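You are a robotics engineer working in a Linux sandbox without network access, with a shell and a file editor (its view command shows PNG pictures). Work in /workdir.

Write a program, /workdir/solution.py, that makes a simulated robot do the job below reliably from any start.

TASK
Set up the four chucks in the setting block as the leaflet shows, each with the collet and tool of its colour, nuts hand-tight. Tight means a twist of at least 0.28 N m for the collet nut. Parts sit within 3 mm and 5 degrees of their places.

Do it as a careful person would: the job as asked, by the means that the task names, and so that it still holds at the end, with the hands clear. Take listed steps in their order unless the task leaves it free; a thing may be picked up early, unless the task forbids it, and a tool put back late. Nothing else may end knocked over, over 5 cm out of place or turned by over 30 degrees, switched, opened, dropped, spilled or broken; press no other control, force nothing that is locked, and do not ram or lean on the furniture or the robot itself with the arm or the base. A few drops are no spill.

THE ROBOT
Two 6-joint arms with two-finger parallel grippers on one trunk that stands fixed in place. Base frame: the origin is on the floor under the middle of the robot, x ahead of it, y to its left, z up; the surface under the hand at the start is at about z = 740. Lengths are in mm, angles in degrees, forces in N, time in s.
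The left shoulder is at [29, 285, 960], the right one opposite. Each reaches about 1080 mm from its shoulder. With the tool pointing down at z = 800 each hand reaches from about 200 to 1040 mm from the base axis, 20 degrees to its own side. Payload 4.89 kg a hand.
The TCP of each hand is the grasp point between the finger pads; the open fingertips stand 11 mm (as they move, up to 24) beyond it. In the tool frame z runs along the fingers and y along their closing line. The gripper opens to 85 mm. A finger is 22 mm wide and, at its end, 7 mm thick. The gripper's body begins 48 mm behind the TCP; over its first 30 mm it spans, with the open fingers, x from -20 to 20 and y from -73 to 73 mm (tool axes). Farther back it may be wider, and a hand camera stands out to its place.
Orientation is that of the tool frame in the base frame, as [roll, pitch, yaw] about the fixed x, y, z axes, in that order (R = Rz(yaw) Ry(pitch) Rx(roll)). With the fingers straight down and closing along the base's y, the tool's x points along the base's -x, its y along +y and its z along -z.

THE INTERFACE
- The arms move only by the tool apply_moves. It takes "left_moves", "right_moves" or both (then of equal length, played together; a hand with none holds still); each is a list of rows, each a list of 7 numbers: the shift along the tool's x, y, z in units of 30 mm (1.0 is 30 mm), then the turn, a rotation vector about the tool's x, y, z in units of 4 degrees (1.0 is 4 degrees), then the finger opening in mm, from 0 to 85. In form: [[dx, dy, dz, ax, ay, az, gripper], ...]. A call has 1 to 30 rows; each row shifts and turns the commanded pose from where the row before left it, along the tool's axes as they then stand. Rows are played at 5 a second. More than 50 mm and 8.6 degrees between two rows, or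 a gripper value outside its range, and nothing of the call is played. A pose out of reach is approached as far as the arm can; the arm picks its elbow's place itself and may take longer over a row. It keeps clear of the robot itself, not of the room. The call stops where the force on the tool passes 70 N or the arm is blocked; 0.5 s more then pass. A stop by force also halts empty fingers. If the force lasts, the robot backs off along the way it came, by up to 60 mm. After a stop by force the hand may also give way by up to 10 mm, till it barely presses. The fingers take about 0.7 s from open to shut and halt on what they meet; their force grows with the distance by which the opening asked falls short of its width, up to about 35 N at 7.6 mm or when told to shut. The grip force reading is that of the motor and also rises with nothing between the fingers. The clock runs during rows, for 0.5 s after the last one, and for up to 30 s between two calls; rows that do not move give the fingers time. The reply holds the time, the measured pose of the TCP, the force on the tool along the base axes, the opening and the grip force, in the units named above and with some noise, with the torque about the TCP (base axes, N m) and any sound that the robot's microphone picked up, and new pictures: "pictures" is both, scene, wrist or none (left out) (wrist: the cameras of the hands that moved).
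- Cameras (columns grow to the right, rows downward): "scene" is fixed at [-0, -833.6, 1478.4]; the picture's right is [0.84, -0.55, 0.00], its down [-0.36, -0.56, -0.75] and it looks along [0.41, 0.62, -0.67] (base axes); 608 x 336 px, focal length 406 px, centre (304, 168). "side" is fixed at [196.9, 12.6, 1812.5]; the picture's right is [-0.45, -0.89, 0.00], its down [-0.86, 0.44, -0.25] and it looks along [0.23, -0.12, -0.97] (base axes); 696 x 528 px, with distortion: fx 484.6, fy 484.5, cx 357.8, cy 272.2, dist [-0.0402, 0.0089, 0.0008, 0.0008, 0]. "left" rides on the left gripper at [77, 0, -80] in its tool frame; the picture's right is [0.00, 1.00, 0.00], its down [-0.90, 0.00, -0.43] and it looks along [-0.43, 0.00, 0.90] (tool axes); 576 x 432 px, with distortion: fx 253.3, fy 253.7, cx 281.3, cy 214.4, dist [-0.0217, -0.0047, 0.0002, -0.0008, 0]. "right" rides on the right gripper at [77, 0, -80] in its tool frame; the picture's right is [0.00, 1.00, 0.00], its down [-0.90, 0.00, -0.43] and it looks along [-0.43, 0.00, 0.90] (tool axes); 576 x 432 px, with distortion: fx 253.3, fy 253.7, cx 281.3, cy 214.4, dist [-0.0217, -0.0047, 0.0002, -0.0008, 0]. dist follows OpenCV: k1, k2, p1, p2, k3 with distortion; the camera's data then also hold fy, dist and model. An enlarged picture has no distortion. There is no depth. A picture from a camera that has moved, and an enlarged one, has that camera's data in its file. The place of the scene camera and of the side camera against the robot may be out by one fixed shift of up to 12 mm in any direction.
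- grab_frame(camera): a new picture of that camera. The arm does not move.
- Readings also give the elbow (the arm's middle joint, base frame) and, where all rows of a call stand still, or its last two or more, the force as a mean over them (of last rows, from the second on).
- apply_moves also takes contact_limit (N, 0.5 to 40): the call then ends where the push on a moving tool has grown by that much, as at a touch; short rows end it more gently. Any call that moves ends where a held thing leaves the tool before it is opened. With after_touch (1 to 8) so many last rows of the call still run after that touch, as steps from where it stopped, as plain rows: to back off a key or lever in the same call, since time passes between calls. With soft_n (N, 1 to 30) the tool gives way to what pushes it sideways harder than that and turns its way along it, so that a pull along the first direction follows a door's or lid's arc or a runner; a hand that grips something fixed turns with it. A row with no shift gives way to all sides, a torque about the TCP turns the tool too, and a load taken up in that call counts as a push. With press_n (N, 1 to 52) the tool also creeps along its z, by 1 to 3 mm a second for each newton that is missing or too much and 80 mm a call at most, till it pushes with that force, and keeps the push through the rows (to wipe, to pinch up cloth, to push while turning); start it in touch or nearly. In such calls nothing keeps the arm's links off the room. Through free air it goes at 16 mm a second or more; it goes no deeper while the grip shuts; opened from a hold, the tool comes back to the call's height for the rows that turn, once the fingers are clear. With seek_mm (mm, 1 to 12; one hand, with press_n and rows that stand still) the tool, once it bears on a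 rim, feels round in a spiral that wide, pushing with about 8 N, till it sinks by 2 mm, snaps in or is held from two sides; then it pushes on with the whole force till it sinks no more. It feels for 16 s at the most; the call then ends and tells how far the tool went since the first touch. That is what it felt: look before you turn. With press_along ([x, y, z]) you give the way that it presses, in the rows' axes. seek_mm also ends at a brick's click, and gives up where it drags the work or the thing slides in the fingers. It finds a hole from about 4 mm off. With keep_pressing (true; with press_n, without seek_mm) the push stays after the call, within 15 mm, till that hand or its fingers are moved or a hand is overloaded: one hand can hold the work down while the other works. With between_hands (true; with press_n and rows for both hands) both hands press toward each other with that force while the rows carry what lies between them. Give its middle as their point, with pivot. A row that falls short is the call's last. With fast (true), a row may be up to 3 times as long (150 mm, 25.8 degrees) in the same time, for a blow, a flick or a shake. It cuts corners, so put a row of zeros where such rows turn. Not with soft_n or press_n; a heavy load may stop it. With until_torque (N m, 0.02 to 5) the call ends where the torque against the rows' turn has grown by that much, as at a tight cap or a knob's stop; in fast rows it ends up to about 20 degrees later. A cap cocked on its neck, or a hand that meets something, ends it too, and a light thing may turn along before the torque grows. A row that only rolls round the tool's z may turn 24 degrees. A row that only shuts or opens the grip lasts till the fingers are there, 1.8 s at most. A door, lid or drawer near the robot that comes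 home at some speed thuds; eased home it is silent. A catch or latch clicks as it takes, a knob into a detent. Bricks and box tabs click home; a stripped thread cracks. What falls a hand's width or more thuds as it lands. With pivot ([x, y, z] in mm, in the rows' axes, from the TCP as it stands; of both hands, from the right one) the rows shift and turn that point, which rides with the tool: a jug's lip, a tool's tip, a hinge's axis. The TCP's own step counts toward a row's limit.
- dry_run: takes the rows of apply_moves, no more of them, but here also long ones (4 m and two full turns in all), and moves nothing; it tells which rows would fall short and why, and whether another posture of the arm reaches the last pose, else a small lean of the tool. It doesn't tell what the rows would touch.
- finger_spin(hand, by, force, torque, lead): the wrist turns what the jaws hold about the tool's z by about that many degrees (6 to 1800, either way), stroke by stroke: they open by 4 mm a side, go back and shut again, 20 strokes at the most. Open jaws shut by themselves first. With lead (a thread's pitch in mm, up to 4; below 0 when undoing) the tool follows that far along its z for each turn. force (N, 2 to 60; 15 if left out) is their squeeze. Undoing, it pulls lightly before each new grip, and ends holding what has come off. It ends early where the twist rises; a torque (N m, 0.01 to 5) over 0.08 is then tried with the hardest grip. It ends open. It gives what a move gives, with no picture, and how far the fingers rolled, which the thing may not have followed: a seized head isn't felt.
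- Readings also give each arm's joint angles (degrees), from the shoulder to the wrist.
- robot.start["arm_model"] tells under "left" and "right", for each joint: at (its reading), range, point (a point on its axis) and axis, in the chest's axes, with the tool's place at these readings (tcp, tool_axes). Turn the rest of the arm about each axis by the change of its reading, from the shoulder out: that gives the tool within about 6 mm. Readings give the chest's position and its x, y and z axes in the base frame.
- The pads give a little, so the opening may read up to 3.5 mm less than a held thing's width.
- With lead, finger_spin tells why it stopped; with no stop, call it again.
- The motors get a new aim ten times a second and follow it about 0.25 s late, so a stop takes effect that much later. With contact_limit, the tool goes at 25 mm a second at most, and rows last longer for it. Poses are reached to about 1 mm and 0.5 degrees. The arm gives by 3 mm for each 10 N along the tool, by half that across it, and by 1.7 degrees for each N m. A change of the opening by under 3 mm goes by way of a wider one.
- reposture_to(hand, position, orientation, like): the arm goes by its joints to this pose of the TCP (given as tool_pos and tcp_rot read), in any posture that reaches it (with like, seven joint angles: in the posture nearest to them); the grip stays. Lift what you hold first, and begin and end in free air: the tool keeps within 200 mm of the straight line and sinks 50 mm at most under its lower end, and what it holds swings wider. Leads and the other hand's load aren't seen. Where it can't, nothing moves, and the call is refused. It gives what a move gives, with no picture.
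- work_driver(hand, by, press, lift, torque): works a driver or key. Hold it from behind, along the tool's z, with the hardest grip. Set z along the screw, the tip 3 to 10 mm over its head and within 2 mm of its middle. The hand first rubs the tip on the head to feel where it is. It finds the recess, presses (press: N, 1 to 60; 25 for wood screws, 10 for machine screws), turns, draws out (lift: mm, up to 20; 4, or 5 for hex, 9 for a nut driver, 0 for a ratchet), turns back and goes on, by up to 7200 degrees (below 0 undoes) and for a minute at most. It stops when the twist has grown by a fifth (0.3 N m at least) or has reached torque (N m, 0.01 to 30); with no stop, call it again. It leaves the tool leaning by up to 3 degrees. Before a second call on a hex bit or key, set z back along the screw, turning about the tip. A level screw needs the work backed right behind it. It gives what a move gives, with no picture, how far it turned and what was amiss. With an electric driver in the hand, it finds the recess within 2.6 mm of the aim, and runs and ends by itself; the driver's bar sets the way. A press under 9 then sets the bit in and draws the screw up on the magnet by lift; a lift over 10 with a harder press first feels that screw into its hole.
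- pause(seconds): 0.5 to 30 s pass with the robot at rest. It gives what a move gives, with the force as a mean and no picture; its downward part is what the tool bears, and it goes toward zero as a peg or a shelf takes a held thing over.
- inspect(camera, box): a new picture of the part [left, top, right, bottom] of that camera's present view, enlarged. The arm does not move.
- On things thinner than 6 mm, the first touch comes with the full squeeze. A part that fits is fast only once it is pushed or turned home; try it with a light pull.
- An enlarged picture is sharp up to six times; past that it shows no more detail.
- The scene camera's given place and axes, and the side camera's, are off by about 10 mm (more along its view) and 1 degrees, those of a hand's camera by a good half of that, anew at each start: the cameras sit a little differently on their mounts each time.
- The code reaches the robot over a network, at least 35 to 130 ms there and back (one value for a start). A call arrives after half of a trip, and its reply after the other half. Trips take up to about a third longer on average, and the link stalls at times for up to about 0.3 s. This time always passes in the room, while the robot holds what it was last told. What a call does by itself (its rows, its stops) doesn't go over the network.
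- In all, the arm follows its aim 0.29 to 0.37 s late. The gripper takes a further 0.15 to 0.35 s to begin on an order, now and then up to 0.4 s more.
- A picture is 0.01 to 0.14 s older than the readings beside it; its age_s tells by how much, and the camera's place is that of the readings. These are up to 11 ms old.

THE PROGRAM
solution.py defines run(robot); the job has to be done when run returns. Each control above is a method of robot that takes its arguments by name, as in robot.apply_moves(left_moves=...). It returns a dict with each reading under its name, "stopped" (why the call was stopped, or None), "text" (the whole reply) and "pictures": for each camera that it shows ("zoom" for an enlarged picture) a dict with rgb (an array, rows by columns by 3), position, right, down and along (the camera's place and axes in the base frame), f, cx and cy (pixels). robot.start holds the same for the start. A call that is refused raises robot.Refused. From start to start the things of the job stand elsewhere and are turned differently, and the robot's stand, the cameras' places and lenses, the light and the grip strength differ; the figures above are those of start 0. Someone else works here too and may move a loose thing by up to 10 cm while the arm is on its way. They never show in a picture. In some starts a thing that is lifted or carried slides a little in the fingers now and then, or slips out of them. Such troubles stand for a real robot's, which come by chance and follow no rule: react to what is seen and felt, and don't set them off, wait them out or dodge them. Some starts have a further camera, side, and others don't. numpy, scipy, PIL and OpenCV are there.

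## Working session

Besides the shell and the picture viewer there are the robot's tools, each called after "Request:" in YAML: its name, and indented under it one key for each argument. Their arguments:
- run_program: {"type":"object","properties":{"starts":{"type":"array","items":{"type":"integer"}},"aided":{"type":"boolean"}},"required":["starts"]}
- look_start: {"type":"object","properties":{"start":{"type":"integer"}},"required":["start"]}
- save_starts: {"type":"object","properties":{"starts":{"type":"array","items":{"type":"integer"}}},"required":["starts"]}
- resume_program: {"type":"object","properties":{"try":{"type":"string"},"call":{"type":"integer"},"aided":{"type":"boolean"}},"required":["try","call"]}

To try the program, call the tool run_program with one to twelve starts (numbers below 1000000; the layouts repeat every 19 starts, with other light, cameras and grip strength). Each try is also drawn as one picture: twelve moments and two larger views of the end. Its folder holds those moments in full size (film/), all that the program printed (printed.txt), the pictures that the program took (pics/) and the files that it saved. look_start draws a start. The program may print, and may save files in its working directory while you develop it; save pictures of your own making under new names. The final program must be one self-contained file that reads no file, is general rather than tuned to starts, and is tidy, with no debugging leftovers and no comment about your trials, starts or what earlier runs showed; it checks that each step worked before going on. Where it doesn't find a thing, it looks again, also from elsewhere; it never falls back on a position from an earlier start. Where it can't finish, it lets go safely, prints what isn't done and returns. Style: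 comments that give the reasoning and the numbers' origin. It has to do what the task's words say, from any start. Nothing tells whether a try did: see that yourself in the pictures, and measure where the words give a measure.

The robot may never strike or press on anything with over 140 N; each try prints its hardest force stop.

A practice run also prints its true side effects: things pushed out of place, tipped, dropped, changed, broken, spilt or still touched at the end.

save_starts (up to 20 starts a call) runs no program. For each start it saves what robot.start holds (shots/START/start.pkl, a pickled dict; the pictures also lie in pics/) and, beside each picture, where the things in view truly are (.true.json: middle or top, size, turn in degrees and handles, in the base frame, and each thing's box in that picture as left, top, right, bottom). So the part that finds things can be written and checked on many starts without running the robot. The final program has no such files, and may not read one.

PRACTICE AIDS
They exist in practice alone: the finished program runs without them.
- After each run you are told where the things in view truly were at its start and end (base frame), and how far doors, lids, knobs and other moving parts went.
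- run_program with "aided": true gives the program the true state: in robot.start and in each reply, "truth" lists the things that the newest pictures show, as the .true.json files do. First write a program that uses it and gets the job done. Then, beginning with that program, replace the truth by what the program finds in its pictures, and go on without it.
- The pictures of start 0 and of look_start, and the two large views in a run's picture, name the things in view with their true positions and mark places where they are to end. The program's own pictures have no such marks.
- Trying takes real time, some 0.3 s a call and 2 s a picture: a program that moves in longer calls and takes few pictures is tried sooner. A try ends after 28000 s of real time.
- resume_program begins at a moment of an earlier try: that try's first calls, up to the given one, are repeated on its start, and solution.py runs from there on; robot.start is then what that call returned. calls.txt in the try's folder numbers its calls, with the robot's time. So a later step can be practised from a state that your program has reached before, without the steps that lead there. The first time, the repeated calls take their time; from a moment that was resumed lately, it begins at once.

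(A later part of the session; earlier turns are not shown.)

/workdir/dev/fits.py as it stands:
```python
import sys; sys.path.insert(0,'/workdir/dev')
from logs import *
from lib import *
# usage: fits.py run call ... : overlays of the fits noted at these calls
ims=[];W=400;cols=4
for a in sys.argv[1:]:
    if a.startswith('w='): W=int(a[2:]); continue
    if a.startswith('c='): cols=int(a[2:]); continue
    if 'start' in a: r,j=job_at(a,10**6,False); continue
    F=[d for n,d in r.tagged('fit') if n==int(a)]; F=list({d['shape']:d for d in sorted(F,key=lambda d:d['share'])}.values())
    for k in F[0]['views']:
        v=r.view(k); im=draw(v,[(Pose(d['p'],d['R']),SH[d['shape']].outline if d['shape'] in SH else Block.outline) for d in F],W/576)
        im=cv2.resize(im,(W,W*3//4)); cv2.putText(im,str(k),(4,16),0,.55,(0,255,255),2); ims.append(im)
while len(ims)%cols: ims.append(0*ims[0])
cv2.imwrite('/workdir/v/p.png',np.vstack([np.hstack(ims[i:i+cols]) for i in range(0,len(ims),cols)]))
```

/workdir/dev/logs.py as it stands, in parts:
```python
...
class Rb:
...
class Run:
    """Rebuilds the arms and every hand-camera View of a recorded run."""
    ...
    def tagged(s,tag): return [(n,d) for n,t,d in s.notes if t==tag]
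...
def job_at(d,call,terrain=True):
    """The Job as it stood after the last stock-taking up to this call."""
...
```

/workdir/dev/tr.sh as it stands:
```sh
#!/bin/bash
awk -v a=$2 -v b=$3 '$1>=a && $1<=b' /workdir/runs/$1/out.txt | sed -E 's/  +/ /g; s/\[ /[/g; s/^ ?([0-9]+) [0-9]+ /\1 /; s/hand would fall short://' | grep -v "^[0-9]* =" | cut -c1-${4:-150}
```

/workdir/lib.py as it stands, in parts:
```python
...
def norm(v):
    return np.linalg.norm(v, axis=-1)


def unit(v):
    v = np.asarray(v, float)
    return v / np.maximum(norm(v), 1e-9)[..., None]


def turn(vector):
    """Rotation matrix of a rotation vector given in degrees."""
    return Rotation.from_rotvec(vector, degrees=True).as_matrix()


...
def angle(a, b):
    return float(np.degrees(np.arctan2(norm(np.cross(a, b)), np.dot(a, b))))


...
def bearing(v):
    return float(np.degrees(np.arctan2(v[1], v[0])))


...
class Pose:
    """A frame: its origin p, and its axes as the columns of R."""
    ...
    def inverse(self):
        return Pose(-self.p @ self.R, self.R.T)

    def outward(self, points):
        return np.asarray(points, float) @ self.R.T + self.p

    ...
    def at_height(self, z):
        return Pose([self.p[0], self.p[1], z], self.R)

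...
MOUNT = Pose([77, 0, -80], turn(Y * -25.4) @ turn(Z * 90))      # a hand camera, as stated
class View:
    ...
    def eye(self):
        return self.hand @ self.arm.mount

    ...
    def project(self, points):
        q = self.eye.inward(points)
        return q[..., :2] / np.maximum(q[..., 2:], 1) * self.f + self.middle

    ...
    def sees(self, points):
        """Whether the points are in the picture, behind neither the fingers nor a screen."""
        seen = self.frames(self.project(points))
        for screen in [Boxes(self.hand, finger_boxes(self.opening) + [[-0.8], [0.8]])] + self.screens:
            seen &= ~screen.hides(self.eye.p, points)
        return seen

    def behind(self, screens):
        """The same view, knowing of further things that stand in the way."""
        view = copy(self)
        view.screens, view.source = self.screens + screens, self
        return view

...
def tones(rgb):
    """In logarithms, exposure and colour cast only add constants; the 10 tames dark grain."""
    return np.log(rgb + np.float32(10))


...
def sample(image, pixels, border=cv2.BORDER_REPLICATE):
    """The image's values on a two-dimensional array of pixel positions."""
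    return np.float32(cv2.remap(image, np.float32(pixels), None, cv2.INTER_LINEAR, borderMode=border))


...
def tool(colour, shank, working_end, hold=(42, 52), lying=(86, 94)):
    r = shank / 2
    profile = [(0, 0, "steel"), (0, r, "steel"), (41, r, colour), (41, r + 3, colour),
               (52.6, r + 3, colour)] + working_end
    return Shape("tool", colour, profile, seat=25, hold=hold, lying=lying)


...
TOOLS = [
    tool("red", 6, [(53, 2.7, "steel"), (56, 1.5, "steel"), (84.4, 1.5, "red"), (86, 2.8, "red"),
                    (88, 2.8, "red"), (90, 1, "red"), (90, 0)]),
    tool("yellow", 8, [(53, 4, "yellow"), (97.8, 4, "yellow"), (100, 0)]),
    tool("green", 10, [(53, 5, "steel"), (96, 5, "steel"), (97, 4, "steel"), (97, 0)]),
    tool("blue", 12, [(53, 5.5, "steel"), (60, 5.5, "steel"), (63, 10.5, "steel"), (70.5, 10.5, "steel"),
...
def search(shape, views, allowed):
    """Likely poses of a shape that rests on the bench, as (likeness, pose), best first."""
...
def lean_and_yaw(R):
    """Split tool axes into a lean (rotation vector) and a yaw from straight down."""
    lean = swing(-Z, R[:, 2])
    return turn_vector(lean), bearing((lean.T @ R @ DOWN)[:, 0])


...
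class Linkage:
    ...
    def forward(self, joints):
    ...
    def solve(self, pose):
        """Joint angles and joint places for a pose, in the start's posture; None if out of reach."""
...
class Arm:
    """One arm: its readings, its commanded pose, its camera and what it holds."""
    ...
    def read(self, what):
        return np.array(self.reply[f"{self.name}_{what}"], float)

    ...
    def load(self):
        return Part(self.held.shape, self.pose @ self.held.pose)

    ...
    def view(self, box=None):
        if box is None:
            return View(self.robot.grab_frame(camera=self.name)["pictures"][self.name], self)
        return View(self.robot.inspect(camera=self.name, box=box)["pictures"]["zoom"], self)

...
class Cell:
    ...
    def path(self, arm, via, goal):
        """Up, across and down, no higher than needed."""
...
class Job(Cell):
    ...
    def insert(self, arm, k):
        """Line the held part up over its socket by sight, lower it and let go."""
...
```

```bash
cd /workdir && ./dev/tr.sh 024_start281 719 1250 190 | grep -v "orient\| fit \|park\|survey" | cut -c1-190
```

```text
719 take_stock [32] -> None 2: <green tool [326.6 -135.1 752.4] l85@68 y-112> cpu2
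719 bring 3 blue tool 0
719 plans -> [6] cpu3
722 take <blue tool [259.6 -351.1 741.2] t0.2@-40> Plan(right [266.4 -347.4 825.4] l30@30 y30 o35)
722 reach_down <blue tool [259.6 -351.1 741.2] t0.2@-40> Plan(right [266.4 -347.4 825.4] l30@30 y30 o35)
724 feel_to right 827.42 5 -> False [266. -348.1 827.3] l30@30 y30 
725 feel_to right 825.42 4 1.50 -> False [266.5 -346.7 825.1] l30@30 y30 
729 hover right 3 -> None [487.9 -331.5 978.1] l30@30 y30 
731 check_grip right (, ) -> None slid [0.1 0.2 0.6] swung 0.4 like 0.81 
731 sight right 3 -> [480. -336.7 837. ] <blue tool [480. -335.7 893.7] t0.4@26> 
732 feel_to right 957.89 4 -> False [478.9 -336. 874.9] t0.4@26 
736 feel_to right 951.39 4 2 -> False [479.7 -336.4 867. ] t0.3@24 
737 feel_to right 919.39 4 3 -> True [479.9 -335.9 837.9] t0.2@138 
743 height_over_seat right 3 blue tool -> 0.57 
743 bring 2 green tool 0
743 examine <green tool [326.6 -135.1 752.4] l85@68 y-112>
752 plans -> [5] cpu2
755 objection left [308.8 -183.1 768.4] l30@-107 y-107 left  row 6 (row 6: the arm would meet the other arm; short by 33.0 mm and 8.0 degrees; no clear posture reaches the last pose from her
758 objection left [308.8 -183.1 768.4] l30@-107 y-107 left  row 14 (row 14: the arm would meet the other arm; short by 17.0 mm and 0.0 degrees; no clear posture reaches the last pose from h
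759 objection left [308.8 -183.1 768.4] l30@-107 y-107 left  row 18 (row 18: the arm would meet the other arm; short by 20.0 mm and 0.0 degrees; no clear posture reaches the last pose from h
762 objection left [308.8 -183.1 768.4] l30@-107 y73 left  row 8, 9, 10, 11, 12, 13, 14, 15, 16, 17, 18, 21 (row 8: the arm would meet the other arm; short by 7.0 mm and 3.0 degrees; no clea
765 objection left [308.8 -183.1 768.4] l30@-107 y73 left  row 18, 21 (row 18: the arm would meet the other arm; short by 12.0 mm and 5.0 degrees; no clear posture reaches the last pose from
766 objection left [308.8 -183.1 768.4] l30@-107 y73 left  row 19, 22 (row 19: the arm would meet the other arm; short by 8.0 mm and 1.0 degrees; no clear posture reaches the last pose from 
769 take <green tool [323.7 -134. 747.7] t90.4@-107> Plan(right [307.5 -187.3 767.6] l10@-107 y-107 o30)
769 reach_down <green tool [323.7 -134. 747.7] t90.4@-107> Plan(right [307.5 -187.3 767.6] l10@-107 y-107 o30)
771 feel_to right 769.62 5 -> False [307.7 -186.4 769.2] l10@-106 y-107 
772 feel_to right 767.62 4 1.50 -> False [307.4 -186.5 767.3] l10@-107 y-107 
775 objection right [462.7 -248.9 893.7] l80@150 y-30 right  row 22 (row 22: the arm would meet the robot's body; short by 12.0 mm and 0.0 degrees; no clear posture reaches the last pose fro
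776 objection right [462.7 -248.9 893.7] l80@150 y-30 right  row 21 (row 21: the arm would meet the robot's body; short by 12.0 mm and 0.0 degrees; no clear posture reaches the last pose fro
777 objection right [462.7 -248.9 893.7] l80@150 y-30 right  row 24 (row 24: the arm would meet the robot's body; short by 12.0 mm and 0.0 degrees; no clear posture reaches the last pose fro
777 !! hover Trouble('the green tool cannot be brought to its socket in this grip')
777 !! bring Trouble('the green tool cannot be brought to its socket in this grip')
777 put_down right
780 feel_to right 766.80 3 3 -> True [265.3 -206.8 744.5] t86.1@90 
782 recover 2 green tool
786 height_over_seat right 2 green tool -> inf 
854 take_stock [32] -> None 1: <green tool [267.8 -113. 756. ] l80@87 y-93> cpu2
854 bring 2 green tool 1
854 examine <green tool [267.8 -113. 756. ] l80@87 y-93>
865 plans -> [5] cpu2
868 objection left [265.9 -164.3 767.9] l30@-89 y-89 left  row 26, 27 (row 26: the arm would meet the other arm; short by 22.0 mm and 0.0 degrees; no clear posture reaches the last pose from
871 objection left [265.9 -164.3 767.9] l30@-89 y-89 left  row 26, 27 (row 26: the arm would meet the other arm; short by 5.0 mm and 0.0 degrees; no clear posture reaches the last pose from 
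872 objection left [265.9 -164.3 767.9] l30@-89 y-89 left  row 26, 27 (row 26: the arm would meet the other arm; short by 9.0 mm and 0.0 degrees; no clear posture reaches the last pose from 
875 objection left [265.9 -164.3 767.9] l30@-89 y91 left  row 23, 26 (row 23: the arm would meet the other arm; short by 23.0 mm and 3.0 degrees; no clear posture reaches the last pose from 
878 objection left [265.9 -164.3 767.9] l30@-89 y91 left  row 23, 26 (row 23: the arm would meet the other arm; short by 12.0 mm and 1.0 degrees; no clear posture reaches the last pose from 
879 objection left [265.9 -164.3 767.9] l30@-89 y91 left  row 23, 26 (row 23: the arm would meet the other arm; short by 10.0 mm and 1.0 degrees; no clear posture reaches the last pose from 
882 objection left [266. -173. 763.1] l60@-89 y-89 left  row 21, 22, 23, 26 (row 21: the arm would meet the other arm; short by 37.0 mm and 5.0 degrees; no clear posture reaches the last pos
885 objection left [266. -173. 763.1] l60@-89 y-89 left  row 21, 22, 23 (row 21: the arm would meet the other arm; short by 5.0 mm and 1.0 degrees; no clear posture reaches the last pose fro
886 objection left [266. -173. 763.1] l60@-89 y-89 left  row 22, 23, 26 (row 22: the arm would meet the other arm; short by 20.0 mm and 2.0 degrees; no clear posture reaches the last pose fr
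891 take <green tool [265.6 -112.8 748.3] l88@90 y178> Plan(right [265.6 -168.6 767.9] l10@-90 y-90 o30)
891 reach_down <green tool [265.6 -112.8 748.3] l88@90 y178> Plan(right [265.6 -168.6 767.9] l10@-90 y-90 o30)
893 feel_to right 769.88 5 -> False [266.3 -168.6 769.2] l10@-89 y-90 
894 feel_to right 767.88 4 1.50 -> False [265.9 -169.3 768.5] l10@-89 y-90 
897 objection right [460.9 -247.9 892.7] l82@150 y-30 right  row 21, 22 (row 21: the arm would meet the robot's body; short by 18.0 mm and 0.0 degrees; no clear posture reaches the last pose
898 objection right [460.9 -247.9 892.7] l82@150 y-30 right  row 18, 19 (row 18: the arm would meet the robot's body; short by 17.0 mm and 0.0 degrees; no clear posture reaches the last pose
901 objection right [460.9 -247.9 892.7] l82@150 y-30 right  row 22, 23 (row 22: the arm would meet the robot's body; short by 18.0 mm and 0.0 degrees; no clear posture reaches the last pose
901 !! hover Trouble('the green tool cannot be brought to its socket in this grip')
901 !! bring Trouble('the green tool cannot be brought to its socket in this grip')
901 put_down right
904 feel_to right 768.87 3 3 -> True [340.2 -326.7 745. ] t86.0@90 
906 recover 2 green tool
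912 height_over_seat right 2 green tool -> inf 
980 take_stock [32] -> None 1: <green tool [337.9 -232. 748.9] t89.1@-88> cpu2
980 bring 2 green tool 1
980 examine <green tool [337.9 -232. 748.9] t89.1@-88>
989 plans -> [4] 
992 take <green tool [339.4 -232.2 747.7] t90.5@-90> Plan(right [339.1 -287.2 767.1] l40@-90 y-90 o30)
992 reach_down <green tool [339.4 -232.2 747.7] t90.5@-90> Plan(right [339.1 -287.2 767.1] l40@-90 y-90 o30)
995 feel_to right 769.13 5 -> False [337.9 -286.4 768.5] l40@-91 y-90 
997 feel_to right 767.13 4 1.50 -> False [339.6 -287.3 767.4] l40@-91 y-90 
1000 objection right [462.5 -248.9 903.7] l50@150 y-30 right  row 2, 3 (row 2: the arm would meet the robot's body; short by 5.0 mm and 4.0 degrees; another posture of the arm reaches the la
1002 hover right 2 -> None [463.3 -248.8 947.9] l50@150 y-30 
1004 check_grip right (, ) -> None slid [-0.8 0. 1.4] swung 3.9 like 0.86 
1004 sight right 2 -> [480. -259.1 836.6] <green tool [479.2 -257.7 892.7] t4.2@-34> 
1006 feel_to right 926.81 4 -> False [479.6 -259.4 873.4] t0.2@-117 
1009 feel_to right 920.31 4 2 -> True [479.7 -258.5 873. ] t0.1@-73 
1015 feel_to right 920.31 8 2 -> True [480.3 -258.7 873.9] t0.2@-150 
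1020 feel_to right 920.31 6 2 -> True [481.5 -257.8 874.3] t0.2@-117 
1026 feel_to right 920.31 6 2 -> False [479.6 -258.5 867. ] t0.1@-115 
1027 feel_to right 888.31 6 3 -> True [479.3 -258.1 847.3] t0.1@-115 
1033 height_over_seat right 2 green tool -> 3.32 
1033 recover 2 green tool
1035 height_over_seat right 2 green tool -> 3.30 
1103 hunt green tool [32] ((0.45, <green tool [479.9 -258.9 842.3] t0.0@0>), (0.45, <green tool [479.9 -258.9 842.3] t0.0@0>))
1103 examine <green tool [480.5 -258.6 935.6] l1@-19 y180>
1112 take_stock [32] -> None 1: <green tool [480.1 -258.4 933.6] l0@172 y180> cpu9
1112 bring 2 green tool 2
1112 examine <green tool [480.1 -258.4 933.6] l0@172 y180>
1121 plans -> () cpu5
1121 make_room <green tool [480.4 -258.5 933.5] l0@160 y180> [24]
1121 plans -> [6] cpu3
1124 take <green tool [480.8 -258.6 933.6] l0@154 y180> Plan(right [472.8 -256.5 906. ] l42@165 y-15 o30)
1124 reach_down <green tool [480.8 -258.6 933.6] l0@154 y180> Plan(right [472.8 -256.5 906. ] l42@165 y-15 o30)
1126 feel_to right 963.15 5 -> False [473.2 -257.2 962.5] l42@165 y-15 
1127 feel_to right 908.00 5 -> False [473.8 -256.7 907.9] l42@165 y-15 
1128 feel_to right 906.00 4 1.50 -> False [473.9 -256.4 906.7] l42@165 y-15 
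1130 put_down right
1134 feel_to right 762.26 3 3 -> True [274.6 -195. 754.6] t85.8@-120 
1135 recover 2 green tool
1140 height_over_seat right 2 green tool -> inf 
1208 take_stock [32] -> None 1: <green tool [226.5 -275.9 750.6] l86@-120 y60> cpu2
1208 bring 2 green tool 2
1208 examine <green tool [226.5 -275.9 750.6] l86@-120 y60>
1209 objection right [235.5 -274.7 890.6] l5@-110 y70 right  row 3, 4, 5, 6, 7, 8, 9, 10, 11, 12 (row 3: the arm would meet the robot's body; short by 8.0 mm and 1.0 degrees; another posture
1218 plans -> (Plan(left [247. -242.8 767.5] l10@-122 y-122 o30), Plan(left [247. -242.8 767.5] l10@-122 y58 o30)) 
1219 objection right [315.4 -454.7 1110. ] l32@-125 y55 right  row 14, 15, 16, 17, 18 (row 14: the arm would meet the robot's body; short by 17.0 mm and 6.0 degrees; another posture of the a
1222 objection left [247. -242.8 767.5] l10@-122 y-122 left  row 4, 5, 6, 7, 8, 9, 10, 13 (row 4: the arm would meet the other arm; short by 6.0 mm and 1.0 degrees; no clear posture reaches 
1225 objection left [247. -242.8 767.5] l10@-122 y-122 left  row 9, 10, 13 (row 9: the arm would meet the other arm; short by 17.0 mm and 3.0 degrees; no clear posture reaches the last pose 
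1226 objection left [247. -242.8 767.5] l10@-122 y-122 left  row 12, 13, 14, 17 (row 12: the arm would meet the other arm; short by 18.0 mm and 2.0 degrees; no clear posture reaches the last
1229 objection left [247. -242.8 767.5] l10@-122 y58 left  row 7, 8, 9, 10, 11, 12, 13, 14, 15, 16 (row 7: the arm would meet the other arm; short by 19.0 mm and 5.0 degrees; no clear postur
1232 objection left [247. -242.8 767.5] l10@-122 y58 left  row 13, 14, 15, 16 (row 13: the arm would meet the other arm; short by 25.0 mm and 7.0 degrees; no clear posture reaches the last p
1233 objection left [247. -242.8 767.5] l10@-122 y58 left  row 13, 14, 15, 16, 19 (row 13: the arm would meet the other arm; short by 28.0 mm and 5.0 degrees; no clear posture reaches the la
1233 make_room <green tool [276.2 -195.3 747.8] t90.5@-122> [24]
1233 plans -> [6] 
1236 take <green tool [276.3 -195. 747.7] t90.5@-121> Plan(right [253.1 -233.3 768.3] l20@59 y59 o30)
1236 reach_down <green tool [276.3 -195. 747.7] t90.5@-121> Plan(right [253.1 -233.3 768.3] l20@59 y59 o30)
1238 feel_to right 770.26 5 -> False [253.3 -232.8 769.8] l20@58 y59 
1239 feel_to right 768.26 4 1.50 -> False [253.2 -233.1 768.8] l20@58 y59 
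1241 put_down right
1244 feel_to right 767.66 3 3 -> True [353.9 -217.4 744.3] t85.9@-90 
1245 recover 2 green tool
1250 height_over_seat right 2 green tool -> inf 
```

```bash
cd /workdir && cat > /tmp/t3.py <<'E'
import sys,json,glob; sys.path.insert(0,'/workdir/dev')
from logs import *
from lib import *
r=Run('/workdir/runs/024_start281')
C=[l.split() for l in open('/workdir/runs/023_start281/calls.txt')]
F={int(f.split('/')[-1].split('_')[0]):f for f in glob.glob('/workdir/runs/023_start281/pics/*.json')}
for i,c in enumerate(C[:1400]):
    if c[3]=='inspect' and [x[3] for x in C[i+1:i+5]]==['apply_moves']*4:
        n=int(c[0])
        # picture number = calls that are not dry runs
        k=n+1 if n+1 in F else None
        if not k: print(n,'?'); continue
        d=json.load(open(F[k])); R=np.array([d['right'],d['down'],d['along']]).T
        hand=Pose(d['position'],Rotation.from_matrix(R).as_matrix())@MOUNT.inverse()
        j=i+1
        while C[j][3]=='apply_moves': j+=1
        ts=np.diff([float(x[1]) for x in C[i:j]])
        out=[]
        for a in r.arms.values():
            s=a.linkage.solve(hand.at_height(785)); out.append(s[0].round() if s else None)
        print(n,F[k][-14:],hand.p.round(),'l%.0f@%.0f y%.0f'%(angle(hand.axis,-Z),bearing(-hand.axis),lean_and_yaw(hand.R)[1]),ts.round(1),out[1])
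E
python3 /tmp/t3.py
```

```text
119 ?
239 ?
248 ?
284 ?
371 /372_zoom.json [ 334. -175. 1048.] l9@-1 y1 [1.5 2.3 1.1 1.7 1.4] [ 18.  11. 139. 141.  87.  17.]
382 ?
427 ?
527 /528_zoom.json [ 353. -112. 1046.] l9@-0 y0 [2.1 2.3 1.1 1.7 2.3 1.5 0.9] [ 26.  16. 131. 139.  86.  25.]
624 ?
721 /722_zoom.json [ 529. -361. 1048.] l9@-89 y-90 [2.2 2.3 1.1 1.5 2.9 1.7 0.9] [-14.  20. 128. 146.  81.  76.]
813 ?
912 ?
1006 ?
1104 1105_zoom.json [ 468. -666. 1047.] l9@-92 y-90 [1.5 2.3 1.1 1.5 2.5 1.9 0.9] [-51.  21. 124. 138.  84.  39.]
1201 ?
1298 ?
1395 1396_zoom.json [ 397. -632. 1035.] l16@180 y-0 [1.5 2.3 0.9 1.7 2.5 1.5 0.9] [-61.  12. 149. 169.  76. -60.]
```

```bash
cd /workdir && cat > /tmp/t3.py <<'E'
import sys,json,glob; sys.path.insert(0,'/workdir/dev')
from logs import *
from lib import *
r=Run('/workdir/runs/024_start281')
C=[l.split() for l in open('/workdir/runs/023_start281/calls.txt')]
fs=sorted((f for f in glob.glob('/workdir/runs/023_start281/pics/*.json') if '/000_' not in f),key=lambda f:int(f.split('/')[-1].split('_')[0]))
F=dict(zip([int(c[0]) for c in C if c[3] in('inspect','grab_frame')],fs))
for i,c in enumerate(C[:1420]):
    if c[3]=='inspect' and [x[3] for x in C[i+1:i+5]]==['apply_moves']*4:
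        k=n=int(c[0])
        d=json.load(open(F[k])); R=np.array([d['right'],d['down'],d['along']]).T
        hand=Pose(d['position'],Rotation.from_matrix(R).as_matrix())@MOUNT.inverse()
        j=i+1
        while C[j][3]=='apply_moves': j+=1
        ts=np.diff([float(x[1]) for x in C[i:j]])
        out=[]
        for z in (785,890):
            s=r.arms['right'].linkage.solve(hand.at_height(z)); out.append(s[0].round() if s else None)
        print(n,F[k].split('/')[-1][:-10],hand.p.round(),'l%.0f@%.0f y%.0f'%(angle(hand.axis,-Z),bearing(-hand.axis),lean_and_yaw(hand.R)[1]),ts.round(1),*out)
E
python3 /tmp/t3.py; python3 - <<'E'
import sys,glob,collections,re; sys.path.insert(0,'/workdir/dev')
from logs import *
cnt=collections.Counter(); ex={}
for d in sorted(glob.glob('/workdir/runs/01[4-9]*')+glob.glob('/workdir/runs/02[0124]*')):
    try: L=load(d)
    except Exception as e: continue
    for n,name,kw,o in L:
        if name=='apply_moves' and o.get('stopped'):
            k=re.sub(r'[-\d.]+','#',o['stopped']).replace('left','H').replace('right','H'); cnt[k]+=1; ex.setdefault(k,[]).append((d[-12:],n))
for k,v in cnt.most_common(): print(v,k[:260],ex[k][-3:])
E
```

```text
119 135 [531. 209. 895.] l0@-136 y-15 [1.5 2.3 1.2 1.4 1.4] [ 43.  52.  68. 120.  90.  58.] [ 43.  45.  63. 109.  90.  58.]
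239 270 [533.  -3. 896.] l0@-100 y30 [2.1 2.3 1.3 1.9 1.3] [ 29.  35. 101. 136.  90.  -1.] [ 29.  26.  97. 123.  90.  -1.]
248 280 [ 316.   14. 1111.] l32@125 y-55 [4.5 1.1 1.1 1.6 1.7 1.7] [ 58.  31. 112. 130. 119. 116.] [ 58.  20. 108. 115. 119. 116.]
284 319 [558. 108. 895.] l0@-141 y30 [1.5 2.3 1.1 1.1 1.7 1.3] [ 36.  45.  82. 127.  90.   6.] [ 36.  37.  78. 115.  90.   6.]
371 410 [321. 232. 898.] l15@30 y30 [1.5 2.3 1.1 1.7 1.4] [ 55.  47.  75. 108.  84.  24.] [55. 41. 70. 96. 84. 24.]
382 422 [ 317.   15. 1111.] l32@126 y-55 [4.3 1.1 2.  1.5 1.7] [ 58.  31. 112. 130. 119. 116.] [ 58.  20. 108. 115. 119. 116.]
427 469 [646.  32. 835.] l39@-109 y-27 [1.9 2.9 1.1 2.3 3.5] [ 17.  45. 102. 174.  59.  51.] [ 17.  34. 101. 161.  59.  51.]
527 573 [ 252. -174.  826.] l30@89 y89 [2.1 2.3 1.1 1.7 2.3 1.5 0.9] [ 43.  14. 136. 128. 111. -41.] [ 43.  -1. 130. 107. 111. -41.]
624 673 [ 253. -173.  825.] l30@89 y89 [2.1 2.3 0.9 1.7 2.3 1.5 0.9] [ 43.  14. 136. 128. 111. -41.] [ 43.  -0. 130. 107. 111. -41.]
721 772 [ 250. -189.  825.] l30@88 y88 [2.2 2.3 1.1 1.5 2.9 1.7 0.9] [ 42.  13. 138. 129. 111. -42.] [ 42.  -2. 131. 107. 111. -42.]
813 866 [ 250. -182.  826.] l30@85 y85 [2.2 2.3 1.1 1.5 2.5 1.4 0.9] [ 42.  14. 136. 127. 110. -39.] [ 42.  -1. 130. 106. 110. -39.]
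912 968 [ 270. -177.  820.] l41@92 y74 [1.5 2.3 1.3 1.5 2.8 1.4 1.7] [ 46.  21. 129. 119. 118. -20.] [ 46.   7. 124. 100. 118. -20.]
1006 1063 [ 254. -169.  826.] l30@88 y88 [2.2 2.3 1.1 0.9 1.7 2.3 1.5 0.9] [ 43.  15. 135. 127. 110. -40.] [ 43.   0. 129. 107. 110. -40.]
1104 1163 [ 248. -170.  825.] l30@93 y93 [1.5 2.3 1.1 1.5 2.5 1.9 0.9] [ 45.  14. 136. 130. 112. -44.] [ 45.  -1. 130. 109. 112. -44.]
1201 1262 [ 244. -176.  824.] l30@92 y92 [1.5 2.3 1.1 2.1 2.7 1.5 1. ] [ 45.  14. 137. 130. 112. -43.] [ 45.  -2. 131. 108. 112. -43.]
1298 1360 [ 244. -174.  825.] l30@90 y90 [1.5 2.3 1.1 1.5 2.7 1.5 0.9] [ 44.  14. 137. 128. 111. -42.] [ 44.  -1. 130. 107. 111. -42.]
1395 1458 [ 243. -172.  825.] l30@90 y89 [1.5 2.3 0.9 1.7 2.5 1.5 0.9] [ 45.  14. 136. 128. 111. -41.] [ 45.  -1. 130. 107. 111. -41.]
822 stopped in row # (H hand): the force on the tool changed by as much as was asked; the commanded pose now lies on the row's line, as far along as the tool got [('024_start282', 785), ('024_start282', 810), ('024_start282', 837)]
476 stopped in row # (H hand): the torque grew by the amount asked; the commanded pose is now the measured one [('024_start282', 936), ('024_start282', 961), ('024_start282', 965)]
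44 stopped in row # (H hand): the held thing H the tool; the commanded pose is now the measured one [('022_start270', 403), ('022_start270', 667), ('024_start281', 645)]
1 stopped in row # (H hand): the force on the tool passed its limit at # N (the readings are from after the stop); the commanded pose is now the measured one [('015_start234', 1464)]
1 stopped in row # (H hand): the force on the tool passed its limit at # N (the readings are from after the stop) (hand on the other arm); the commanded pose is now the measured one [('015_start234', 1607)]
1 stopped in row # (H hand): it sank and bears again, or is held from two sides; the commanded pose is now the measured one [('015_start236', 1920)]
```

```bash
cd /workdir && python3 dev/fits.py 024_start281 752 865 989 1218 c=4 w=420
```

```text
(no output)
```

View /workdir/v/p.png

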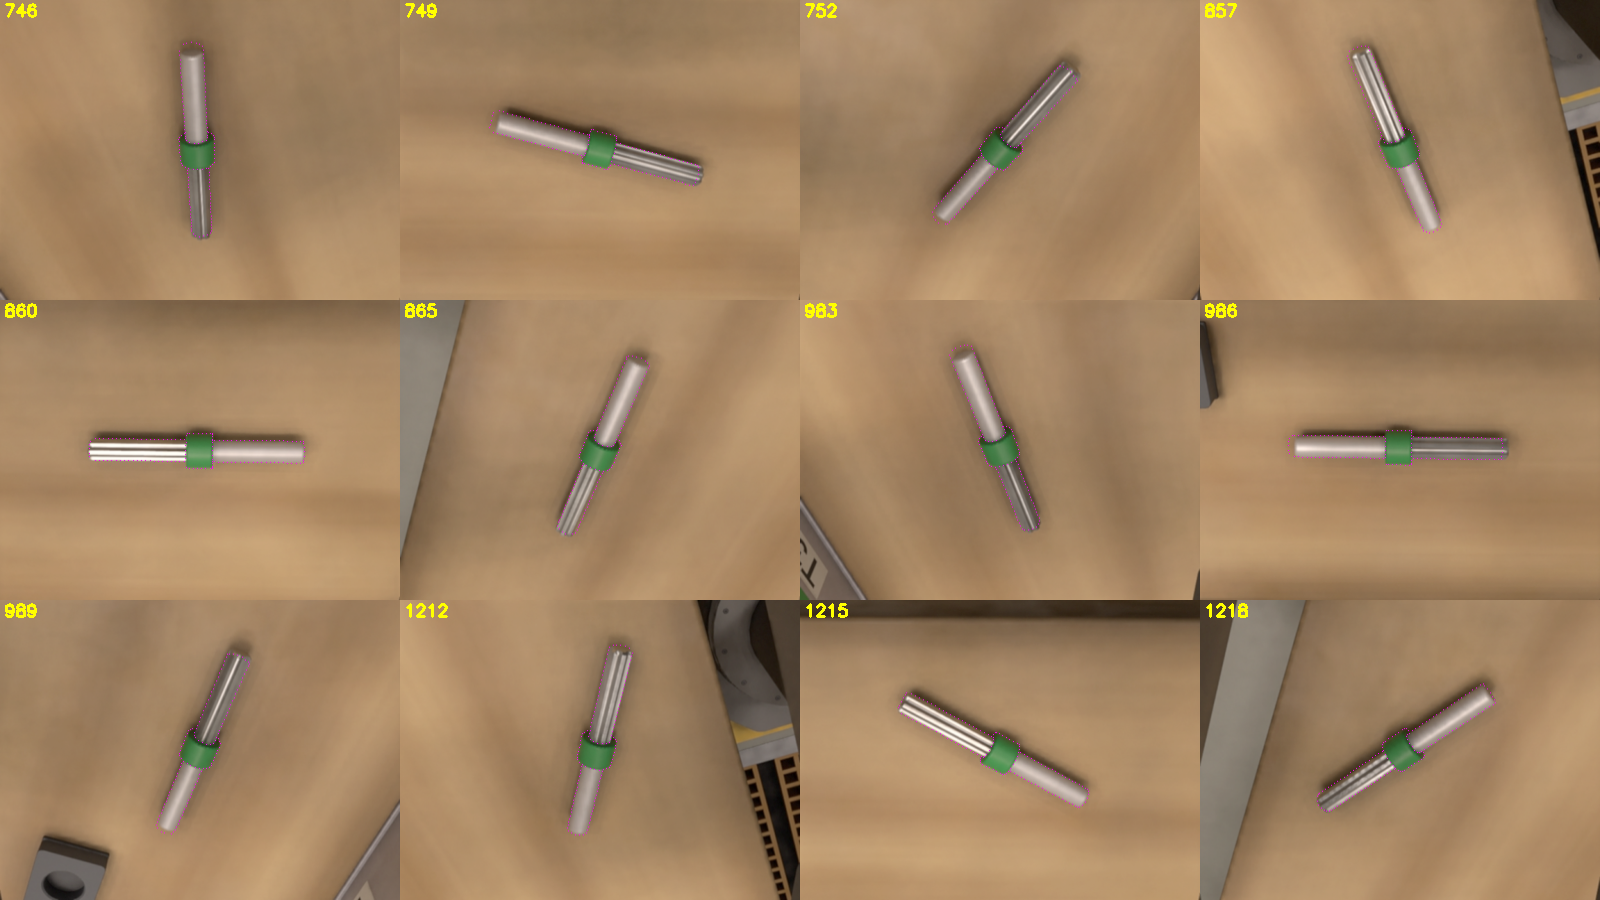

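```bash
cd /workdir && cat > /tmp/t4.py <<'E'
import sys,re,glob,os; sys.path.insert(0,'/workdir/dev')
from logs import *
from lib import *
def stripes(pose,view):
    across=unit(np.cross(pose.axis,view.eye.p-pose.p))
    rod=pose.outward(np.arange(62,84)[:,None,None]*Z)+np.arange(-3.5,3.6,0.5)[:,None]*across
    seen=view.sees(rod[:,7])
    tone=tones(sample(view.rgb,view.project(rod))).mean(axis=2)
    if seen.sum()<6: return np.nan
    t=tone[seen].mean(axis=0)
    return abs(t[4:]-2*t[2:-2]+t[:-4]).mean()
for d in sorted(glob.glob('/workdir/runs/01[4-9]*')+glob.glob('/workdir/runs/02[0124]*')):
    L=open(d+'/out.txt').read().split('\n')
    ns=[int(L[i+3].split()[0]) for i,l in enumerate(L) if re.search(r'\d +examine +<green tool',l) and i+4<len(L) and 'True' in L[i+4]]
    hs=[int(l.split()[0]) for l in L if re.search(r'height_over_seat.*green tool -> [-\d]',l)]
    if not ns and '022' not in d: continue
    r,j=job_at(os.path.basename(d),10**6,False)
    for n in sorted(ns+hs):
        f=[x for a,x in r.tagged('fit') if a==n and x['shape']=='green tool'][-1]
        pose=Pose(f['p'],f['R']); fl=pose@Pose(Z*2*TOOLS[2].mark_height,turn(X*180))
        vs=[r.view(k).behind([j.block]) for k in f['views']]
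        print(d[-12:],n,'seat' if n in hs else 'exam','t%.0f'%angle(pose.axis,Z),np.array([stripes(pose,v) for v in vs]).round(3)*100,np.array([stripes(fl,v) for v in vs]).round(3)*100)
print(TOOLS[2].mark_height)
E
time python3 /tmp/t4.py
```

```text
015_start232 1746 exam t90 [81.6 36.5 70.2] [9.5 9.2 7. ]
015_start232 1926 exam t90 [82.6 38.3 63.7] [9.5 9.  6.9]
015_start232 2007 exam t90 [81.6 36.  69.1] [9.7 8.8 7.6]
015_start232 2124 exam t90 [82.5 36.8 62.9] [9.3 8.7 7.3]
015_start232 2205 exam t90 [80.3 37.9 63.2] [9.5 9.2 7.7]
015_start242 1539 exam t90 [38.7 47.4 80.2] [ 5.8  4.  10.8]
015_start242 1643 exam t90 [88.7 76.6 59.6] [10.1  5.4  7.6]
015_start242 1670 seat t0 [ 6.1 13. ] [0.9 4.3]
015_start246 1218 exam t85 [60.9 49.8 47.8] [3.3 4.9 3.7]
015_start246 1247 seat t0 [7.3 6.6] [0.7 2. ]
019_start249 1125 exam t90 [45.9 60.3 34.8] [ 9.   9.9 12.7]
019_start249 1350 exam t91 [ 97.7 101.6  84.2] [ 8.7 11.6 13.2]
019_start249 1444 exam t90 [ 92.7 107.9  71.6] [ 9.  10.7 13.4]
019_start249 1534 exam t89 [ 89.3 101.9  62. ] [7.4 9.7 9.7]
019_start249 1561 seat t0 [13.7 25. ] [1.1 1.9]
019_start252 1301 exam t90 [84.5 77.4 51.4] [11.2  5.4  6.3]
019_start252 1396 exam t90 [47.3 11.4 29.9] [ 9.6  6.3 10.7]
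019_start252 1426 seat t0 [ 9.9 25.8] [1.7 2. ]
019_start256 1139 exam t89 [nan nan nan] [nan nan nan]
019_start256 1214 exam t88 [nan nan nan] [nan nan nan]
019_start256 1296 exam t89 [nan nan nan] [ 8.6 12.2  nan]
019_start256 1377 exam t89 [nan nan nan] [ 8.6 11.4  nan]
019_start256 1458 exam t89 [nan nan nan] [ 9. 13. nan]
019_start256 1620 exam t89 [nan nan nan] [ 8.1 11.9  nan]
019_start256 1629 exam t89 [nan nan nan] [ 8.2 11.8  nan]
019_start256 1710 exam t89 [nan nan nan] [ 8.6 13.1  nan]
019_start256 1791 exam t100 [8.7 6.9 nan] [nan nan nan]
019_start256 1872 exam t88 [nan nan nan] [ 8.9 12.1  nan]
s/021_start2 136 exam t90 [48.3 30.3 76.2] [10.3  9.4 12. ]
s/021_start2 233 exam t90 [28.6 24.3 66.3] [ 7.8  7.2 11.4]
s/021_start2 261 exam t90 [16.8 11.9 53.7] [ 8.2  8.9 11.9]
s/021_start2 279 exam t90 [ 9.2 26.5 62.4] [ 5.3 12.9 10.4]
s/021_start4 138 exam t90 [55.5 66.7 49.4] [8.1 6.7 5.7]
s/021_start4 215 exam t90 [96.  53.8 69. ] [11.6  8.   7.1]
s/021_start4 234 exam t90 [103.2  63.1  73.7] [11.1  7.4  7.1]
s/021_start4 263 exam t90 [88.3 56.7 75.3] [10.3  7.4  7.4]
s/021_start4 291 exam t90 [94.  59.  74.4] [10.1  7.6  7.2]
022_start259 873 seat t0 [11.1  8.8] [1. 3.]
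022_start260 1550 seat t0 [9.5 7.1] [0.6 1.9]
022_start261 1086 seat t0 [13.6  9. ] [1.6 2.7]
022_start262 1168 seat t0 [20.1 15.8] [0.8 2.9]
022_start263 943 seat t0 [15.1 14.4] [1.8 2. ]
022_start265 1934 seat t0 [ 9.6 38.4] [1.6 5.3]
022_start266 1049 seat t0 [10.7 26.6] [0.9 2.2]
022_start267 1023 seat t0 [13.3 11.1] [0.9 2.4]
022_start268 2099 exam t91 [ 87.8 105.9  77. ] [10.8 10.4  7.1]
022_start268 2126 seat t0 [ 4.  11.7] [0.7 2.4]
022_start269 894 seat t0 [12.1 14.1] [0.6 2.3]
022_start270 1310 seat t0 [10.2  8.3] [1.  1.5]
024_start281 752 exam t90 [7.1 7.9 8.6] [44.3 60.2 59.1]
024_start281 989 exam t90 [8.8 9.9 7.6] [51.7 41.7 52.2]
024_start281 1033 seat t0 [2.8 1.8] [4.7 2.2]
024_start281 1035 seat t0 [2.7 1.7] [4.9 1.9]
024_start281 1112 exam t180 [7.5 2.8 3.7] [1.7 1.6 1.6]
024_start281 1121 exam t180 [6.5 2.7 4.7] [2.4 1.6 1.6]
024_start281 1327 exam t92 [76.6 94.7 55.1] [ 8.1  8.3 10.2]
024_start281 1355 seat t0 [12.  15.1] [0.9 2.3]
46.8
real	0m8.944s
user	0m7.391s
sys	0m0.504s
```

```bash
cd /workdir && cat > /tmp/t5.py <<'E'
import sys,re,glob,os,pickle,collections; sys.path.insert(0,'/workdir/dev')
from logs import *
from lib import *
D=[]; why=collections.Counter(); rng=np.random.default_rng(0)
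for d in sorted(glob.glob('/workdir/runs/01[3-9]*')+glob.glob('/workdir/runs/02[0124]*')):
    try: L=load(d)
    except Exception: continue
    rb=Rb(); rb.start=L[0][3]; arms={h:Arm(rb,h) for h in('left','right')}; last=rb.start
    for n,name,kw,o in L:
        if name=='note': continue
        if name=='dry_run':
            key=list(kw)[0]; a=arms[key.split('_')[0]]; a.reply=last; p=a.pose; poses=[]
            for row in kw[key]:
                p=p@Pose(np.array(row[:3])*30,turn(np.array(row[3:6])*4)); poses.append(p)
            if 'every row is in reach' in o:
                for p in poses[-1:]+[poses[rng.integers(len(poses))]]:
                    if norm((p.outward(Z*-250)-a.linkage.points[0])[:2])<400 and (rng.random()<.25 or p.p[2]<950): D.append((d[-12:],n,a,p,'ok',0))
            else:
                m=re.search(r'row ([\d, ]+) \(row (\d+): ([^;]*); short by ([\d.]+)',o['text'])
                if not m: why[o['text'][:80]]+=1; continue
                why[m[3]]+=1; k=int(m[2])-1
                D.append((d[-12:],n,a,poses[k],m[3],float(m[4])))
                if k: D.append((d[-12:],n,a,poses[k-1],'ok',-1))
        elif 'left_tool_pos' in o: last=o
print(why,len(D))
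out=[]
for d,n,a,p,w,s in D:
    sol=a.linkage.solve(p)
    if sol: out.append((d,n,a.name,p.p,p.R,w,s,sol[0],sol[1],a.linkage.forward(sol[0])[2]))
pickle.dump(out,open('/tmp/dry.pkl','wb')); print(len(out)); print(arms['right'].linkage.points,arms['right'].linkage.axes,arms['right'].linkage.limits,arms['right'].linkage.tool.p)
for x in out:
    if 'body' in x[5] or 'itself' in x[5]:
        P=Pose(x[3],x[4]); print(x[0],x[1],x[2][0],x[3].round(),'l%.0f@%.0f y%.0f'%(angle(P.axis,-Z),bearing(-P.axis),lean_and_yaw(P.R)[1]),x[5][-6:],x[6],x[7].round())
E
time python3 /tmp/t5.py > /tmp/t5.out; head -22 /tmp/t5.out; wc -l /tmp/t5.out; tail -n +22 /tmp/t5.out | awk 'NR%4==0' | sed -E 's/ +/ /g; s/\. / /g' | head -70
```

```text
Counter({'the arm would meet the other arm': 244, "the arm would meet the robot's body": 107, 'joint 3 at its end (1 is at the shoulder)': 2, "the arm can't take that pose from this posture": 2}) 5001
4992
[[  60.  -420.1  959.9]
 [  63.6 -282.2  959.9]
 [ -18.4 -411.  1377.6]
 [ 372.1 -421.3 1345.2]
 [ 375.5 -294.4 1345.2]
 [ 475.5 -297.  1245.2]] [[ 0.    0.    1.  ]
 [ 0.03  1.    0.  ]
 [ 0.03  1.    0.  ]
 [-0.03 -1.    0.  ]
 [-1.    0.03 -0.  ]
 [ 0.    0.   -1.  ]] [[-170.  170.]
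 [ -95.  112.]
 [   2.  164.]
 [ -66.  273.]
 [-170.  170.]
 [-175.  175.]] [ 475.5 -297.  1103.1]
013_start200 733 r [ 244. -341.  931.] l5@-119 y63 s body 22.0 [-27. -59. 150.  91.  85. -89.]
013_start200 734 r [ 262. -333.  931.] l5@-119 y63 s body 4.0 [-21. -52. 149.  98.  85. -83.]
013_start200 738 r [ 238. -334.  935.] l6@10 y63 s body 3.0 [-13. -47. 147.  94.  92. -76.]
013_start200 739 r [ 194. -311.  931.] l5@178 y-0 s body 40.0 [-14. -71. 151.  85.  89. -14.]
122 /tmp/t5.out
013_start200 819 r [ 238 -334 934.] l6@9 y63 s body 3.0 [-13 -47 147 94 92 -76.]
013_start200 900 r [ 238 -333 935.] l6@7 y63 s body 3.0 [-13 -47 146 94 92 -76.]
013_start200 990 r [ 240 -338 924.] l6@9 y62 s body 5.0 [-15 -46 148 96 92 -76.]
014_start212 287 r [332 -75 784.] l57@-164 y-32 s body 25.0 [ 49 55 146 253 117 67.]
014_start212 301 r [329 -70 779.] l57@-164 y148 s body 29.0 [ 50 56 145 252 118 -112.]
015_start229 1490 l [217 381 950.] l16@-12 y-62 s body 6.0 [-22 -45 143 85 99 -84.]
015_start229 1497 l [198 314 947.] l5@-93 y63 s body 6.0 [ -4 -59 148 89 95 60.]
015_start236 1438 r [ 310 -436 866.] l45@-107 y-63 s body 13.0 [-72 -18 150 93 66 -18.]
015_start236 1547 r [ 249 -413 895.] l5@-178 y-0 s body 18.0 [-50 -65 156 94 86 -50.]
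015_start236 1620 r [ 299 -412 781.] l20@-88 y-89 s body 21.0 [-49 -10 161 136 78 38.]
015_start236 1624 r [ 299 -412 781.] l20@-88 y91 s body 19.0 [ -49 -10 161 136 78 -142.]
015_start236 1723 r [ 275 -395 905.] l2@126 y-31 s body 4.0 [-30 -47 153 108 91 1.]
015_start236 1799 r [ 303 -410 779.] l20@-88 y-89 s body 16.0 [-48 -8 160 137 77 39.]
015_start236 1803 r [ 303 -410 779.] l20@-88 y91 s body 16.0 [ -48 -8 160 137 77 -141.]
015_start236 1896 r [ 272 -445 895.] l4@-120 y56 s body 5.0 [ -52 -49 154 103 86 -108.]
017_start233 381 r [ 370 -468 823.] l17@135 y69 s body 6.0 [ -31 -4 160 173 94 -100.]
019_start248 1385 l [ 217 394 1061.] l4@112 y-62 s body 5.0 [ -59 -65 130 62 87 -121.]
019_start248 1708 r [456 -31 895.] l80@-180 y0 s body 3.0 [ 49 50 123 248 138 12.]
019_start251 1330 r [ 406 -257 765.] l55@165 y165 s body 34.0 [ 24 63 151 262 121 -156.]
019_start251 1567 r [ 407 -257 766.] l55@165 y165 s body 34.0 [ 24 62 151 261 121 -155.]
019_start255 975 r [ 246 -516 924.] l5@179 y0 s body 14.0 [-74 -56 151 97 86 -74.]
s/021_start2 205 l [354 414 959.] l30@160 y-68 s body 5.0 [ -59 -60 152 99 60 -125.]
s/021_start2 602 l [ 265 358 1032.] l18@125 y-44 s body 18.0 [-55 -63 135 66 73 -99.]
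024_start281 897 r [ 461 -248 922.] l82@150 y-30 s body 18.0 [ 34 46 136 254 153 16.]
024_start281 1209 r [ 296 -409 1054.] l25@-125 y59 s body 8.0 [ -66 -53 131 64 69 -128.]
real	0m10.980s
user	0m10.967s
sys	0m0.075s
```

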